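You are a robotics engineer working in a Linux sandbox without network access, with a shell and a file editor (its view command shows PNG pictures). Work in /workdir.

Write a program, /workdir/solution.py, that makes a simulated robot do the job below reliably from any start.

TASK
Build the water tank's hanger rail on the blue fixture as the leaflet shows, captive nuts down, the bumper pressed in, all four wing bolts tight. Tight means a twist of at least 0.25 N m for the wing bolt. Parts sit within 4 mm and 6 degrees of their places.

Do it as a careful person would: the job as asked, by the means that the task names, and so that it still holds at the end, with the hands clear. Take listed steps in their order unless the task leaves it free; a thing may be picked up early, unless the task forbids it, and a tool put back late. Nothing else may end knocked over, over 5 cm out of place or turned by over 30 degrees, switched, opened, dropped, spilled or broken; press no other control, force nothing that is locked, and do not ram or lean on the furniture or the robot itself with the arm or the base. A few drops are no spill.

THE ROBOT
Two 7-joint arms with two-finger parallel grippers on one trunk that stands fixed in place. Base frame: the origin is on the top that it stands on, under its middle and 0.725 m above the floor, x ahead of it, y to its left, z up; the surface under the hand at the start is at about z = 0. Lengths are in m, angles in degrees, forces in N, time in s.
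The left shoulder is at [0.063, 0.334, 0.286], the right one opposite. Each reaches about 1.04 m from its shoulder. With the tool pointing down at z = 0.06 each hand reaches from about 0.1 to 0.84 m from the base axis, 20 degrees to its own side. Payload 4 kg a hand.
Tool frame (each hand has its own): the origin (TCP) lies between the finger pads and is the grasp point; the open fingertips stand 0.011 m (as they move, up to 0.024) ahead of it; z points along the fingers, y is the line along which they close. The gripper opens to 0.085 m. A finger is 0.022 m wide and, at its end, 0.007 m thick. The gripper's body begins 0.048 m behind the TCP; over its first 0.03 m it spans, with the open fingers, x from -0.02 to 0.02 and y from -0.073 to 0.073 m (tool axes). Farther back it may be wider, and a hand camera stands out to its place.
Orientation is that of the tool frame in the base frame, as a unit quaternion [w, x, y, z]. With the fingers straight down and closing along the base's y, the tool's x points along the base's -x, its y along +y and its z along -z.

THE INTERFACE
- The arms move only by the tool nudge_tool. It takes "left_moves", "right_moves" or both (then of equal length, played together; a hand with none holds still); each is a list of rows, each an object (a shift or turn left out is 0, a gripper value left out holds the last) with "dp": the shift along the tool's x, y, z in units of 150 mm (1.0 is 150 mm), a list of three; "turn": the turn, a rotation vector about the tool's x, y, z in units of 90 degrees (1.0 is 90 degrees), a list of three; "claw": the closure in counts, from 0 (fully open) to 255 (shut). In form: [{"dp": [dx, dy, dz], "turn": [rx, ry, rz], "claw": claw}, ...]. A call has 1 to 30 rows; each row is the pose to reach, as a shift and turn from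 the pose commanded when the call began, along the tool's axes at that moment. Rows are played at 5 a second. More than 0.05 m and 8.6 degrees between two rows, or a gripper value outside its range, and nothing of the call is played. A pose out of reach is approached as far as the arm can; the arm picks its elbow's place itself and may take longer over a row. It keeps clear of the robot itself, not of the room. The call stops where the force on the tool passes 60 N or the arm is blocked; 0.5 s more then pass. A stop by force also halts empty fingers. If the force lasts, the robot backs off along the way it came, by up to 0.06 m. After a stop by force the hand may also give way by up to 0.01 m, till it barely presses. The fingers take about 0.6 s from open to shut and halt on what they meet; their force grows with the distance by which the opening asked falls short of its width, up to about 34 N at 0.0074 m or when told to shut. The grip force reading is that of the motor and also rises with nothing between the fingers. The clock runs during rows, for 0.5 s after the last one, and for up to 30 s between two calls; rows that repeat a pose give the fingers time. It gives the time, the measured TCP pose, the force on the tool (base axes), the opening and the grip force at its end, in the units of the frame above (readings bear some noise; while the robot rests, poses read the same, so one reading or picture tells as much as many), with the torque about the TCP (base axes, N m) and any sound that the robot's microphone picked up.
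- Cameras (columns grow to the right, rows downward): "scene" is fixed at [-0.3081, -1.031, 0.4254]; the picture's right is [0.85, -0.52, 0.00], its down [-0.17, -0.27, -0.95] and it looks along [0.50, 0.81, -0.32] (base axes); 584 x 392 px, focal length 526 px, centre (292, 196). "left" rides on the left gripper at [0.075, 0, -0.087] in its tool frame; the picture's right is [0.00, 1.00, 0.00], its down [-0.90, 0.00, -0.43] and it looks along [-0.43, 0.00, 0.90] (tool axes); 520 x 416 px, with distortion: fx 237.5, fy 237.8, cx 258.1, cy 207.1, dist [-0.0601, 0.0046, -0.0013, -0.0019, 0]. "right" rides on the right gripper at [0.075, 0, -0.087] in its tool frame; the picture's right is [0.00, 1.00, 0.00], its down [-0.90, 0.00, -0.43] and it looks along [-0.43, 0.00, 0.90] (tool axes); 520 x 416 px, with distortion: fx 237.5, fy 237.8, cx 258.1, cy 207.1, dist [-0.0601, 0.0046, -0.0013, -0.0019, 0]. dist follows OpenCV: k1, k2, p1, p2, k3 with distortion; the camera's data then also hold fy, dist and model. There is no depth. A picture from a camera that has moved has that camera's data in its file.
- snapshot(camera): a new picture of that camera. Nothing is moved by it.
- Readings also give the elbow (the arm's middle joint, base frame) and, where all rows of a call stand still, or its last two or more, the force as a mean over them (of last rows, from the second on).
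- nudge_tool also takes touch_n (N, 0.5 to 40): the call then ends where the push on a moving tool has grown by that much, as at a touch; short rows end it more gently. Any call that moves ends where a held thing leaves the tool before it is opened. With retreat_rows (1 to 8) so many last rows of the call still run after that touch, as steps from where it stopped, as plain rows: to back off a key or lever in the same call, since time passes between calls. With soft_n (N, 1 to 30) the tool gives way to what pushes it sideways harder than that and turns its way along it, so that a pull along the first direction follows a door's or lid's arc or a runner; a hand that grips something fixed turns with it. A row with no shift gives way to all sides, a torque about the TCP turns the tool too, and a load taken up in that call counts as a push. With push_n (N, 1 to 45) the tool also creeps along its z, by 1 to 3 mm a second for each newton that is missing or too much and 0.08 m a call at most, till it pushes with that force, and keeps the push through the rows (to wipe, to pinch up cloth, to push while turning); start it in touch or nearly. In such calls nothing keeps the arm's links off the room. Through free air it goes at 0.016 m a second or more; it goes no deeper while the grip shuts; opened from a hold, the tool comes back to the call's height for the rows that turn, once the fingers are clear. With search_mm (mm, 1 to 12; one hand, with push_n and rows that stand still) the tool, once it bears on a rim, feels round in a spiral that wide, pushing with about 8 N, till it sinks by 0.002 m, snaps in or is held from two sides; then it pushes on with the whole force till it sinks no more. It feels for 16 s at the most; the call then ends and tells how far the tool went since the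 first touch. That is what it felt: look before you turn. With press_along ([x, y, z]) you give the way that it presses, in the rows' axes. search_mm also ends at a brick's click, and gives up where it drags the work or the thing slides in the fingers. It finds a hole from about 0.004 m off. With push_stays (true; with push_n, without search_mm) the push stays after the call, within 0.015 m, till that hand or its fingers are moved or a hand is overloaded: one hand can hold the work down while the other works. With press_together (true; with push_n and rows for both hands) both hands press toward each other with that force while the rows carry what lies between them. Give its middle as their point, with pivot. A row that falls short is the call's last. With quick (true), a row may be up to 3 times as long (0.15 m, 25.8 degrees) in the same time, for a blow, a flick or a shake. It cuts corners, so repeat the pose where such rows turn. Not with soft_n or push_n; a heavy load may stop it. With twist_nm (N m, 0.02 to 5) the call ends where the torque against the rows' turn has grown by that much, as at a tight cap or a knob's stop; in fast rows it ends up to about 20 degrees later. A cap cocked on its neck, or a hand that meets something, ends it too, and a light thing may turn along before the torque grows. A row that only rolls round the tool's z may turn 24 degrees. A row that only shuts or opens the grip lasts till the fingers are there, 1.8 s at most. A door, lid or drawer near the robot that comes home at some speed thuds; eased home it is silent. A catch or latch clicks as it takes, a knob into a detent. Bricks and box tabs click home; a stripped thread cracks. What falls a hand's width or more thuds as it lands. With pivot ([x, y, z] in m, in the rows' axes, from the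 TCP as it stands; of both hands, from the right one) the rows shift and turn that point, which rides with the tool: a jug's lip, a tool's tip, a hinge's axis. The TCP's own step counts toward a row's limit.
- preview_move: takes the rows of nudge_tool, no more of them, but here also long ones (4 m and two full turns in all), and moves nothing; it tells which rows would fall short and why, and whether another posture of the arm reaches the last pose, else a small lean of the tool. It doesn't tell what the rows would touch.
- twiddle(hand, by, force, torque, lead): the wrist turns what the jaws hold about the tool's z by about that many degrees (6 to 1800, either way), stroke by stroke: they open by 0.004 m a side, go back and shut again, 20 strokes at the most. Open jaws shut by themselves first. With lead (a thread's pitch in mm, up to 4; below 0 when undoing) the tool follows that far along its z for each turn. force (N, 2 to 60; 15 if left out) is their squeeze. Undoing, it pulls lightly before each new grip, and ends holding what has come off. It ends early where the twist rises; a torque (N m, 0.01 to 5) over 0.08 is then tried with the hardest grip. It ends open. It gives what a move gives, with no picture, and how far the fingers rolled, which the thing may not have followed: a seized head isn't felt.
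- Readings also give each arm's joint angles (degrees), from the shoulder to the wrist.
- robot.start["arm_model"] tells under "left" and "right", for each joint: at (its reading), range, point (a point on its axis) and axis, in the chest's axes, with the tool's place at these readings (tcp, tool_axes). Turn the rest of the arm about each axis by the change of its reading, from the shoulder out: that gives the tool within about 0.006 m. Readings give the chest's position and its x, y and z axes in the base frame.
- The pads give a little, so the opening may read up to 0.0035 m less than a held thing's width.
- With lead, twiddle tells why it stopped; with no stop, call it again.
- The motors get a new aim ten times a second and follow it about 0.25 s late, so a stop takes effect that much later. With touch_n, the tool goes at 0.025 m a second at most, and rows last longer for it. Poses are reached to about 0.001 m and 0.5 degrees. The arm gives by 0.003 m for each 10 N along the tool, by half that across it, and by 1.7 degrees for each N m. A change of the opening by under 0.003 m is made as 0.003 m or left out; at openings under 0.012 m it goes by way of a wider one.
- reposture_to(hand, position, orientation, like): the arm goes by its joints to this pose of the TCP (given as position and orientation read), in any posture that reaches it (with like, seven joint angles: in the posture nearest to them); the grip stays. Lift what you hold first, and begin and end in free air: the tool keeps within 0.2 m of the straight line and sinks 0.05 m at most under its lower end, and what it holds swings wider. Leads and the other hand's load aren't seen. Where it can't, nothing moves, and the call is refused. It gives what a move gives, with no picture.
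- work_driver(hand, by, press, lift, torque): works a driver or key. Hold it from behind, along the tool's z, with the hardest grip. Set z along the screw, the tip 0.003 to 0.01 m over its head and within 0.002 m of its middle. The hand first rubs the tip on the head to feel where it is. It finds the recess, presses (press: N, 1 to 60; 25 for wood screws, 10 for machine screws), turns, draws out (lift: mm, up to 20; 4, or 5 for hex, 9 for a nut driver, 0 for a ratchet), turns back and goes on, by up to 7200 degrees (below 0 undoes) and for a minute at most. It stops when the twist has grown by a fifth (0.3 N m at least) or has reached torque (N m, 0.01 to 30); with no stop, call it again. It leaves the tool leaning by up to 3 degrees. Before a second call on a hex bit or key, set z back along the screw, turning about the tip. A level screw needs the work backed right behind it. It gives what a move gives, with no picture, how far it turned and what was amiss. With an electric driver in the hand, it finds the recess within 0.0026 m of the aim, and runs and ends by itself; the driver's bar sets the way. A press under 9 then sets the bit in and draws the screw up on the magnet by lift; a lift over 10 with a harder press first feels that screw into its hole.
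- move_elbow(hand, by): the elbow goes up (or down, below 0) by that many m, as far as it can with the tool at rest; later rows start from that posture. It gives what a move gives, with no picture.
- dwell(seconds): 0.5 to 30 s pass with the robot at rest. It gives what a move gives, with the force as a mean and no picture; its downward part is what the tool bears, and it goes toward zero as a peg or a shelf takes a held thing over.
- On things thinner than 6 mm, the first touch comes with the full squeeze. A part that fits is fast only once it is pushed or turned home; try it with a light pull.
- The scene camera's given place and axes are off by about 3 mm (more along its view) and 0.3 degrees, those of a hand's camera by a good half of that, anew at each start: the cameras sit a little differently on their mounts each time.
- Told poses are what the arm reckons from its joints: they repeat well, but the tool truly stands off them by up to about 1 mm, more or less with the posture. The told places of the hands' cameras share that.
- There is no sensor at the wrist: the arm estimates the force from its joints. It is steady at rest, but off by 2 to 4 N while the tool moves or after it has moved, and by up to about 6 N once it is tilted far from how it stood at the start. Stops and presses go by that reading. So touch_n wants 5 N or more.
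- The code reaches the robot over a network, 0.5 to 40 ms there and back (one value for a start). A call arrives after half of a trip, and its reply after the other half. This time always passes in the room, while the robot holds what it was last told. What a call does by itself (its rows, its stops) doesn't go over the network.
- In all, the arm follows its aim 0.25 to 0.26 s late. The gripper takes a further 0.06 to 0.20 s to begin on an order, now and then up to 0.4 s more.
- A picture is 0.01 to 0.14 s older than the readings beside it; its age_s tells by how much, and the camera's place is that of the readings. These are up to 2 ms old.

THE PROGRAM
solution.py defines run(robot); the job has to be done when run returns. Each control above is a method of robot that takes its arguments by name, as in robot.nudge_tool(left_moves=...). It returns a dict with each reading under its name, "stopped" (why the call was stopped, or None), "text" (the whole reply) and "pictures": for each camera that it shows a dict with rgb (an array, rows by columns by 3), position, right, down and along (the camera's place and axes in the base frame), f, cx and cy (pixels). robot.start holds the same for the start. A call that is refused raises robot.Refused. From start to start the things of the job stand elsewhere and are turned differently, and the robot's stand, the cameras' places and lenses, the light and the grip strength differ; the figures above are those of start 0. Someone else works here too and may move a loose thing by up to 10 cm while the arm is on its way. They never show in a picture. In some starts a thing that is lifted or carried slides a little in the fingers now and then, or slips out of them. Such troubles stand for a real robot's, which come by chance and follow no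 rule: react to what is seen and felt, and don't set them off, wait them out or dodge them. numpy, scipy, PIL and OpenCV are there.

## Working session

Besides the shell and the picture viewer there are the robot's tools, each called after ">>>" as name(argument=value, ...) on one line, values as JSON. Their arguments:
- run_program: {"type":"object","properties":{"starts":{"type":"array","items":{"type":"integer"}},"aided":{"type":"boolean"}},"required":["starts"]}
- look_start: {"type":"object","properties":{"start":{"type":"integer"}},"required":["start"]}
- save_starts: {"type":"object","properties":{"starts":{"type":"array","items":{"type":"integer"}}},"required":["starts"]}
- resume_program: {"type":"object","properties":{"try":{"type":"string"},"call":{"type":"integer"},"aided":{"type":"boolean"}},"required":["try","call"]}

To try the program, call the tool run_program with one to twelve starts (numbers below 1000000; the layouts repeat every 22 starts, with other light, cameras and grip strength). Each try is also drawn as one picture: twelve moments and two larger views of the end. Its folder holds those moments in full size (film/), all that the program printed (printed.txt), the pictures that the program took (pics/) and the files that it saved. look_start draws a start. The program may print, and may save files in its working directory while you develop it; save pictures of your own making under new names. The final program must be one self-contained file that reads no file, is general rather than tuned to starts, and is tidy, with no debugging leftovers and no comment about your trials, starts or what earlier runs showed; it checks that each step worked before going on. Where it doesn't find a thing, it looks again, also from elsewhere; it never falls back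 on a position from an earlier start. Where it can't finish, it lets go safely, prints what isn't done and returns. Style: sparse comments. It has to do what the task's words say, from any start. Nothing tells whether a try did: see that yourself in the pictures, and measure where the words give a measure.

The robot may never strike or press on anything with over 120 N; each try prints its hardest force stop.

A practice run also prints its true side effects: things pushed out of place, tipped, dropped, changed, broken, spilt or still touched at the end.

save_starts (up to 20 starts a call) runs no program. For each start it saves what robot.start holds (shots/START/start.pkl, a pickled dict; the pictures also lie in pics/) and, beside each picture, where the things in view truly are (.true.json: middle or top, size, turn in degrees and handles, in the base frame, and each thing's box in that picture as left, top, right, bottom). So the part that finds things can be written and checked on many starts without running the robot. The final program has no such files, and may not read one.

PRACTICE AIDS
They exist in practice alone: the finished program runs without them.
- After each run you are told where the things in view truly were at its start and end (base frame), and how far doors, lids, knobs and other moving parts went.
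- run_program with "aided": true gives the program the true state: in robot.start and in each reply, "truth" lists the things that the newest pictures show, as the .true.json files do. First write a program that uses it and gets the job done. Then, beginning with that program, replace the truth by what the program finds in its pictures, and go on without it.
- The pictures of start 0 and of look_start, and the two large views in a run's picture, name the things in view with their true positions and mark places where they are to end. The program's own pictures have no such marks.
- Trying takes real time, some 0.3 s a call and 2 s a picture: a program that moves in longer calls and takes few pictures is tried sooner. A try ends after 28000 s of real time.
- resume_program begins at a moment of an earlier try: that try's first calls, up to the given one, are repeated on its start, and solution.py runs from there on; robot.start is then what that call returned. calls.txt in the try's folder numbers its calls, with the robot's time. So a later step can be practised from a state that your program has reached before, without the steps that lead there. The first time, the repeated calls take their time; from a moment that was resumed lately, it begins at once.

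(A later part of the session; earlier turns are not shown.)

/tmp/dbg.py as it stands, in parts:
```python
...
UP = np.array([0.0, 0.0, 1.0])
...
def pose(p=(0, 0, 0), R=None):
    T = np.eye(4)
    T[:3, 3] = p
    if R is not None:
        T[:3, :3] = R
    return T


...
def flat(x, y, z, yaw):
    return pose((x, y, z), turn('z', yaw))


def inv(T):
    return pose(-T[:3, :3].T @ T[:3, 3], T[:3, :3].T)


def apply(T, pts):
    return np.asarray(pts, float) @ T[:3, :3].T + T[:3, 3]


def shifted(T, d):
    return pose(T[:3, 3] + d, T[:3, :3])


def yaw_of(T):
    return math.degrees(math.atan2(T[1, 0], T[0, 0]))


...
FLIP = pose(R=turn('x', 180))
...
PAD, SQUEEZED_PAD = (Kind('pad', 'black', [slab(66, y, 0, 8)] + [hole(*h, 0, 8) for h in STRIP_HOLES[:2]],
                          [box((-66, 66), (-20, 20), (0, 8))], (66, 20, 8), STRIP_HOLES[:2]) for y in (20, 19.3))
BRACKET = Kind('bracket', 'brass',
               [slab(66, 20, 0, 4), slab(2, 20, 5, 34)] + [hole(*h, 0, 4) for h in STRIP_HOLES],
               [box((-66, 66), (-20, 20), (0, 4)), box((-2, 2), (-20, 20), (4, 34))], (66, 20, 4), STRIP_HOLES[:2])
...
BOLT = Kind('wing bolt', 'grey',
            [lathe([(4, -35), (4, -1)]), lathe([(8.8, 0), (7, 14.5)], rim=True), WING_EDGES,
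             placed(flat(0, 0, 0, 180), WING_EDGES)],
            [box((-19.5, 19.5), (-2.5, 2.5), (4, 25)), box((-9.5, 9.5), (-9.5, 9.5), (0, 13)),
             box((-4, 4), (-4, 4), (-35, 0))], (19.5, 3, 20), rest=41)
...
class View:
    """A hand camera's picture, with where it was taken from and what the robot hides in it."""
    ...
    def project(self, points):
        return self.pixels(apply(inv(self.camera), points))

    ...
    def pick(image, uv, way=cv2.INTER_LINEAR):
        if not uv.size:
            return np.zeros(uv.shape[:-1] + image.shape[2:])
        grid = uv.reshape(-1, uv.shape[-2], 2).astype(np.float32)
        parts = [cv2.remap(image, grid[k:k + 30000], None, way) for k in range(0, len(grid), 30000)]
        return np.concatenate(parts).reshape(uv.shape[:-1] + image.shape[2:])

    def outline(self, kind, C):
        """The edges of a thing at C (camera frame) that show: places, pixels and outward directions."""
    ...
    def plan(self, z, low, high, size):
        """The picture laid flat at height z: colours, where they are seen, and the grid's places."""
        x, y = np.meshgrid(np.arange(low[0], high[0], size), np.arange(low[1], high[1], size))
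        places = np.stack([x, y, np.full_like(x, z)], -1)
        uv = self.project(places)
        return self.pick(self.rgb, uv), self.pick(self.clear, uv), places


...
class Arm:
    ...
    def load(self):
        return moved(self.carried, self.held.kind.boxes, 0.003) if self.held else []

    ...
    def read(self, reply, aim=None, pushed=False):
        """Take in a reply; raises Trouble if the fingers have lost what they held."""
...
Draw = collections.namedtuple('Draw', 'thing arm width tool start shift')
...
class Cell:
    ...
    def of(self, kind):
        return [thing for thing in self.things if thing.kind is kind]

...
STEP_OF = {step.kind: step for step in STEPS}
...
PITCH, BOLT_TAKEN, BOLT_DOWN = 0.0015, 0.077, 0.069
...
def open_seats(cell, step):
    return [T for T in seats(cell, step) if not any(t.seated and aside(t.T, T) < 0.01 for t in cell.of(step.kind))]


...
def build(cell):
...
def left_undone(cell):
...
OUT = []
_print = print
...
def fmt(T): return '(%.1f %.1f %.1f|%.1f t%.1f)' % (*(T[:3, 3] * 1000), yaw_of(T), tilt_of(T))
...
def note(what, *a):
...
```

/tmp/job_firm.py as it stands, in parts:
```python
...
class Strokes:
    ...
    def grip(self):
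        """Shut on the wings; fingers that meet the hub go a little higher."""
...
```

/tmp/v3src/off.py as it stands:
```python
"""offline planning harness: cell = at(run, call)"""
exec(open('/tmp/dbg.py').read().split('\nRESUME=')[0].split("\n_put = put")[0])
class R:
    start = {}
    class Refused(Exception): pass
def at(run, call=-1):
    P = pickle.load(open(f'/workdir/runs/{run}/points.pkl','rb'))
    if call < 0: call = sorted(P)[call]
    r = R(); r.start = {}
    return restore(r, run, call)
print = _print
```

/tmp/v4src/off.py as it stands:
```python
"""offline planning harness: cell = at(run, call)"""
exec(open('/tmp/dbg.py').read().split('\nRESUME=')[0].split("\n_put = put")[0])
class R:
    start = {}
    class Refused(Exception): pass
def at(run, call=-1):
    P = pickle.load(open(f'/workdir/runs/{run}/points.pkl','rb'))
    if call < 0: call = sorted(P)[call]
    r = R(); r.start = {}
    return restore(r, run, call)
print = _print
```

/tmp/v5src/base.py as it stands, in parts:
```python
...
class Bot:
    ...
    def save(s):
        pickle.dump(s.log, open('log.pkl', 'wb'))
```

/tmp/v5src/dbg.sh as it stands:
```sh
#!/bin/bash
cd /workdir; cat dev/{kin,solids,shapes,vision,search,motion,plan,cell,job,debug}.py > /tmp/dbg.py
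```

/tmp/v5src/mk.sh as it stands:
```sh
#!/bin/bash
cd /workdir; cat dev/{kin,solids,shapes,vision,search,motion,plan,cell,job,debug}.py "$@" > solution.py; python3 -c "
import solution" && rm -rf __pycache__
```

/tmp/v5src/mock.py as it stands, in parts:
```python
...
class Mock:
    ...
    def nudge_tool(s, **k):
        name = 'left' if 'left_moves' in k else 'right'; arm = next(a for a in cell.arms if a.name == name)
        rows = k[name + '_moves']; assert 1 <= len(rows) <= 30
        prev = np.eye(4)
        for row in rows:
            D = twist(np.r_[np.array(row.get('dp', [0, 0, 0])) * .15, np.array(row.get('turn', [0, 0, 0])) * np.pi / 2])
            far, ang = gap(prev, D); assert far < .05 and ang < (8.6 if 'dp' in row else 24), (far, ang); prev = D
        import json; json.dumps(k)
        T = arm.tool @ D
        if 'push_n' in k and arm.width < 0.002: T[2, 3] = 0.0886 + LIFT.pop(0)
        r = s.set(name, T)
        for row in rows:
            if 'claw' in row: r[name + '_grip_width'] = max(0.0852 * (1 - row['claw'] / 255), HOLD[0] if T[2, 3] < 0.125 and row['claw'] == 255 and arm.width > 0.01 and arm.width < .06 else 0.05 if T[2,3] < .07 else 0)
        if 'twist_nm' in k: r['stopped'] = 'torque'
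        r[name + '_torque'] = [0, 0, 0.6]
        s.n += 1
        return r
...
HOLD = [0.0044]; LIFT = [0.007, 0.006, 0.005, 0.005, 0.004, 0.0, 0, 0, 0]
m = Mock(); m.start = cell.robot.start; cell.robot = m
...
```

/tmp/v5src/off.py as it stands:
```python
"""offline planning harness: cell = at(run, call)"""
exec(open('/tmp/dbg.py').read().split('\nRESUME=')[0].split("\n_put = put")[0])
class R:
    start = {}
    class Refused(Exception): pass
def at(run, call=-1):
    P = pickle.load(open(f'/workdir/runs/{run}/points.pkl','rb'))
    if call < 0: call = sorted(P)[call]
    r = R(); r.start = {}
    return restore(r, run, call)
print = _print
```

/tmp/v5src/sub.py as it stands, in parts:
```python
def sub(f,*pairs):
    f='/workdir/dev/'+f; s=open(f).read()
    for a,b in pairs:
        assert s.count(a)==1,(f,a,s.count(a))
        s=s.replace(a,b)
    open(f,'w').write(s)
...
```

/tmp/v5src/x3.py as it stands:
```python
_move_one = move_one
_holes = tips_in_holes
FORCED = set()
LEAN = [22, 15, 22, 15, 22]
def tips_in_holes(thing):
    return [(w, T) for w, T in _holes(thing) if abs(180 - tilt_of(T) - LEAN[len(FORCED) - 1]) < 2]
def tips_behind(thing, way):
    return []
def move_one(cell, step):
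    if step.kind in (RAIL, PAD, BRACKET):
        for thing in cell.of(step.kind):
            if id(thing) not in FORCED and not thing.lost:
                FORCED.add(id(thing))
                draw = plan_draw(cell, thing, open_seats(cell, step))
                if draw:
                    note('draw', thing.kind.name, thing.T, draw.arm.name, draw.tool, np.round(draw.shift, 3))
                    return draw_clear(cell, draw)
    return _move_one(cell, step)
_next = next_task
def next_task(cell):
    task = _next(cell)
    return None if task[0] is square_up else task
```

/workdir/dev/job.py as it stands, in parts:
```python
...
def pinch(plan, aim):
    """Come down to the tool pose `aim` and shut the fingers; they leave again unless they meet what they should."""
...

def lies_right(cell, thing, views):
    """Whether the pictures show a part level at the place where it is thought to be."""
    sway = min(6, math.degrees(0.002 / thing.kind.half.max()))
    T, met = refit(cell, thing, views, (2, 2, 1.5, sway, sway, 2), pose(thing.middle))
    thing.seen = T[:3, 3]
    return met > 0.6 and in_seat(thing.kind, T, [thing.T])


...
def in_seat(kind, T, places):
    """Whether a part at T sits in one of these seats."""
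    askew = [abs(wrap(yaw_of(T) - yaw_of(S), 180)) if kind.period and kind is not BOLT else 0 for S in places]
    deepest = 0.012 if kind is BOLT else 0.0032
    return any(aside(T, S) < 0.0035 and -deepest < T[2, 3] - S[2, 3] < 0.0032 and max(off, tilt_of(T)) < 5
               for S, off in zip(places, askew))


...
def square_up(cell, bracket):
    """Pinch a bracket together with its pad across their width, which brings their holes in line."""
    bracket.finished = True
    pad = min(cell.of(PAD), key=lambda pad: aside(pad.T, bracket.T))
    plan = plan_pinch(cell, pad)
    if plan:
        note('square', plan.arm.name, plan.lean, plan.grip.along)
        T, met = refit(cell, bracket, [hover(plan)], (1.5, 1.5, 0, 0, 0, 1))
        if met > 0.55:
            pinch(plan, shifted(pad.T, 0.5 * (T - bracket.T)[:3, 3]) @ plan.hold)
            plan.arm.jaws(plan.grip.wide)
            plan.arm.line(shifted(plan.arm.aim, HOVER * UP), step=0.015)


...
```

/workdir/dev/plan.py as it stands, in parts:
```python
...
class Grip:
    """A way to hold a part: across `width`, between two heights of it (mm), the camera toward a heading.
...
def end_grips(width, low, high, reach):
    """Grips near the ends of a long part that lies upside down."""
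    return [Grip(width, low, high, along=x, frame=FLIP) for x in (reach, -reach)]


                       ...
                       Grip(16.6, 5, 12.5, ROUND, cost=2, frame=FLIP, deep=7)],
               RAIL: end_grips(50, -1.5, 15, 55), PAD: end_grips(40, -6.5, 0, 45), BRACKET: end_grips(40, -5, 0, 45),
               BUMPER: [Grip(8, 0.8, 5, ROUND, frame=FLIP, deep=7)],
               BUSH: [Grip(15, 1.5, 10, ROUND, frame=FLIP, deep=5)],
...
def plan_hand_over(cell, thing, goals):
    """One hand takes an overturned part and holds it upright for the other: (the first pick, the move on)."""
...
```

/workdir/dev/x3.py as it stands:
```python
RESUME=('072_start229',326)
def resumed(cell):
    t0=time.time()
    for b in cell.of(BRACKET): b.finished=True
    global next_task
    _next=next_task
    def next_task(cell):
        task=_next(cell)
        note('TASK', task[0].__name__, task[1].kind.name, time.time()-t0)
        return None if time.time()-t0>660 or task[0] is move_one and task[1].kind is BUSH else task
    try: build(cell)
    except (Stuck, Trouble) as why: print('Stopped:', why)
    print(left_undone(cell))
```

View /tmp/a.png

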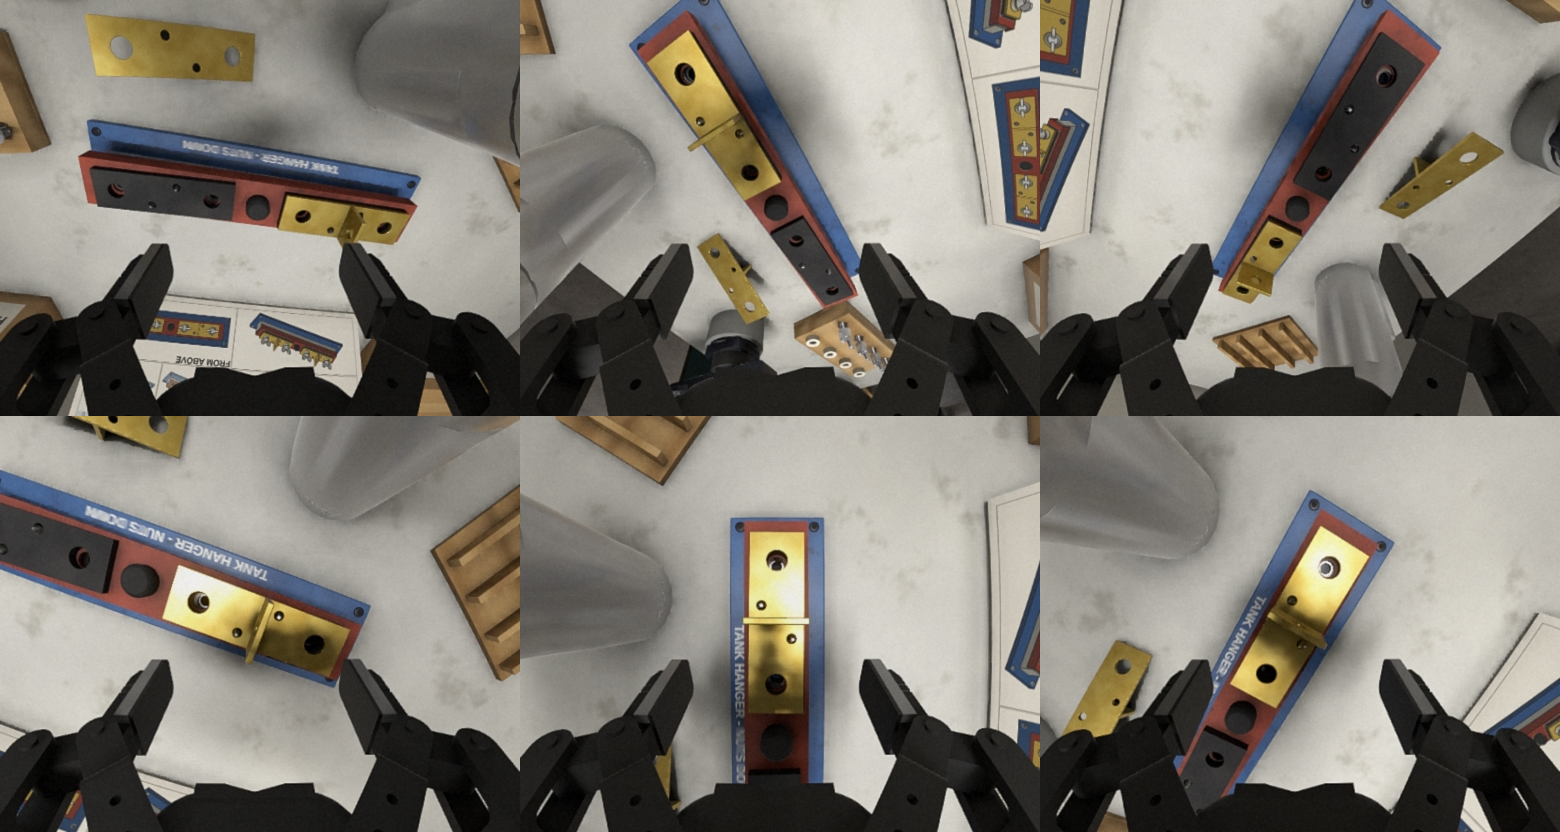

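```bash
cd /workdir && python3 - <<'E'
exec(open('/workdir/dev/sub.py').read())
sub('job.py',
("""def lies_right(cell, thing, views):
""","""def blackness(T, views):
    \"\"\"How black a strip at T looks, which tells a bare pad from the bracket on it.\"\"\"
    points = apply(T, np.array(list(itertools.product((-58, -28, 28, 58), (-13, 0, 13), (4,)))) / 1000)
    black = seen = 0.0
    for view in views:
        uv = view.project(points)[:, None]
        black += (PAD.colour(view.pick(view.rgb, uv)) * view.pick(view.clear, uv)).sum()
        seen += view.pick(view.clear, uv).sum()
    return black / (seen + 1)


def lies_right(cell, thing, views):
"""),
("""    return met > 0.6 and in_seat(thing.kind, T, [thing.T])
""","""    bare = thing.kind is BRACKET and blackness(T, views) > 0.6
    return met > 0.6 and in_seat(thing.kind, T, [thing.T]) and not bare
"""),
("""            pinch(plan, shifted(pad.T, 0.5 * (T - bracket.T)[:3, 3]) @ plan.hold)
""","""            jolted, cell.jolted = cell.jolted, True
            pinch(plan, shifted(pad.T, 0.5 * (T - bracket.T)[:3, 3]) @ plan.hold)
            cell.jolted = jolted
"""),
)
E
sh dev/dbg.sh; cat > dev/tblack.py <<'E'
exec(open('/workdir/dev/off.py').read())
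import glob
from multiprocessing import Pool
class FakeArm:
    def __init__(s,name): s.name=name; s.white=None; s.mount=np.eye(4); s.load=[]
def one(d):
    L=pickle.load(open(d+'/log.pkl','rb')); out={'bracket':[],'pad':[]}
    for l in L:
        fits=[(n,T) for n,T in l['fits'] if n in out and 0.045<T[2,3]<0.062 and abs(T[0,3]-.21)<.005 and not l['load']]
        if not fits: continue
        a=FakeArm(l['cam']); a.tool=l['tool']; a.width=l['width']; a.white=l['white']; a.mount=l['mount']; v=View(l['picture'],a)
        for n,T in fits: out[n].append(round(float(blackness(T if n=='bracket' else T@pose((0,0,.008)),[v])),2))
    return d[-12:], sorted(out['bracket'])[-7:], sorted(out['pad'])[:6]
for r in Pool(6).map(one, sorted(glob.glob('/workdir/runs/072_*')+glob.glob('/workdir/runs/076_*'))): print(*r)
E
python3 dev/tblack.py; dev/mk.sh dev/x3.py
```

```text
072_start224 [0.0, 0.0, 0.0, 0.0, 0.0, 0.0, 0.0] [0.64, 0.86, 0.92, 0.92]
072_start225 [] [0.92]
072_start226 [0.0, 0.0, 0.0, 0.0, 0.0, 0.0] [0.62, 0.85, 0.92, 0.92]
072_start227 [0.0, 0.0, 0.0, 0.0, 0.0, 0.23, 0.23] [0.15, 0.16, 0.86, 0.89, 0.91, 0.92]
072_start228 [0.0, 0.0, 0.0, 0.0, 0.0, 0.0, 0.0] [0.86, 0.92, 0.92, 0.92]
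072_start229 [0.0, 0.91, 0.91, 0.91, 0.91, 0.91, 0.92] [0.86, 0.91, 0.92, 0.92]
072_start230 [0.0, 0.0, 0.0, 0.0, 0.0, 0.0] [0.69, 0.86, 0.92, 0.92]
072_start231 [0.0, 0.0, 0.0, 0.0, 0.0, 0.0, 0.3] [0.0, 0.0, 0.86, 0.88, 0.92, 0.92]
072_start232 [0.0, 0.0, 0.0, 0.0, 0.0, 0.0] [0.7, 0.86, 0.92, 0.92]
072_start233 [0.0, 0.0, 0.0, 0.0, 0.0, 0.0] [0.86, 0.92, 0.92, 0.92]
072_start234 [0.0, 0.0, 0.0, 0.0, 0.0, 0.0] [0.72, 0.86, 0.91, 0.92]
072_start235 [0.0, 0.0, 0.0, 0.0, 0.0, 0.0] [0.86, 0.92, 0.92, 0.92]
076_start229 [0.0, 0.0, 0.0] []
```

```bash
cd /workdir && sed -i 's/blackness(T, views) > 0.6/blackness(T, views) > 0.4/' dev/job.py && sed -i 's/time.time()-t0>660/time.time()-t0>600/; s/    for b in cell.of(BRACKET): b.finished=True/    cell.jolted=True\n    for b in cell.of(BRACKET): b.finished=True/' dev/x3.py && dev/mk.sh dev/x3.py
```

```text
(no output)
```

>>> resume_program(try="072_start229", call=326)

```text
start 229: the program ran to its end; ended at 1321 s after 215 calls; force stops 0; side effects: none; picture: runs/077_start229/film.png
truly, at the start (base frame, m): welded anchor plate middle [0.074, 0.611, 0.021], turned -123.0 degrees; welded anchor plate middle [0.025, 0.536, 0.021], turned -123.0 degrees; welded anchor plate middle [0.092, 0.492, 0.021], turned -123.0 degrees; channel rail middle [0.305, 0.191, 0.009], turned -88.0 degrees; rubber pad middle [0.295, 0.571, 0.004], turned -70.0 degrees; strap bracket middle [0.309, -0.099, 0.017], turned -70.0 degrees; rubber pad middle [0.416, 0.517, 0.004], turned -111.0 degrees; strap bracket middle [0.416, -0.109, 0.017], turned -79.0 degrees; flanged bush middle [0.121, -0.061, 0.03], turned -80.0 degrees; flanged bush middle [0.131, -0.114, 0.03], turned -80.0 degrees; flanged bush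 middle [0.141, -0.167, 0.03], turned -80.0 degrees; flanged bush middle [0.15, -0.22, 0.03], turned -80.0 degrees; wing bolt middle [0.182, -0.05, 0.036], turned -80.0 degrees; wing bolt middle [0.192, -0.103, 0.036], turned -80.0 degrees; wing bolt middle [0.202, -0.156, 0.036], turned -80.0 degrees; wing bolt middle [0.211, -0.209, 0.036], turned -80.0 degrees
truly, at the end (base frame, m): channel rail middle [0.21, 0.216, 0.04], turned -90.0 degrees; rubber pad middle [0.21, 0.125, 0.053], turned -89.0 degrees; strap bracket middle [0.277, 0.015, 0.017], turned -141.0 degrees; rubber pad middle [0.21, 0.305, 0.053], turned -88.0 degrees; strap bracket middle [0.21, 0.305, 0.074], turned -89.0 degrees; flanged bush middle [0.121, -0.061, 0.03], turned -80.0 degrees; flanged bush middle [0.131, -0.114, 0.03], turned -80.0 degrees; flanged bush middle [0.141, -0.167, 0.03], turned -80.0 degrees; flanged bush middle [0.15, -0.22, 0.03], turned -80.0 degrees; wing bolt middle [0.182, -0.05, 0.036], turned -80.0 degrees; wing bolt middle [0.192, -0.103, 0.036], turned -80.0 degrees; wing bolt middle [0.202, -0.156, 0.036], turned -80.0 degrees; wing bolt middle [0.211, -0.209, 0.036], turned -80.0 degrees; rubber bumper middle [0.21, 0.216, 0.054], turned -97.0 degrees; parts board middle [0.165, -0.135, 0.015], turned -80.0 degrees; parts board middle [0.341, -0.25, 0.008], turned -101.0 degrees
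['1 x bracket not in place', '4 x bush not in place', '4 x wing bolt not in place', '4 x wing bolt not tight']
```

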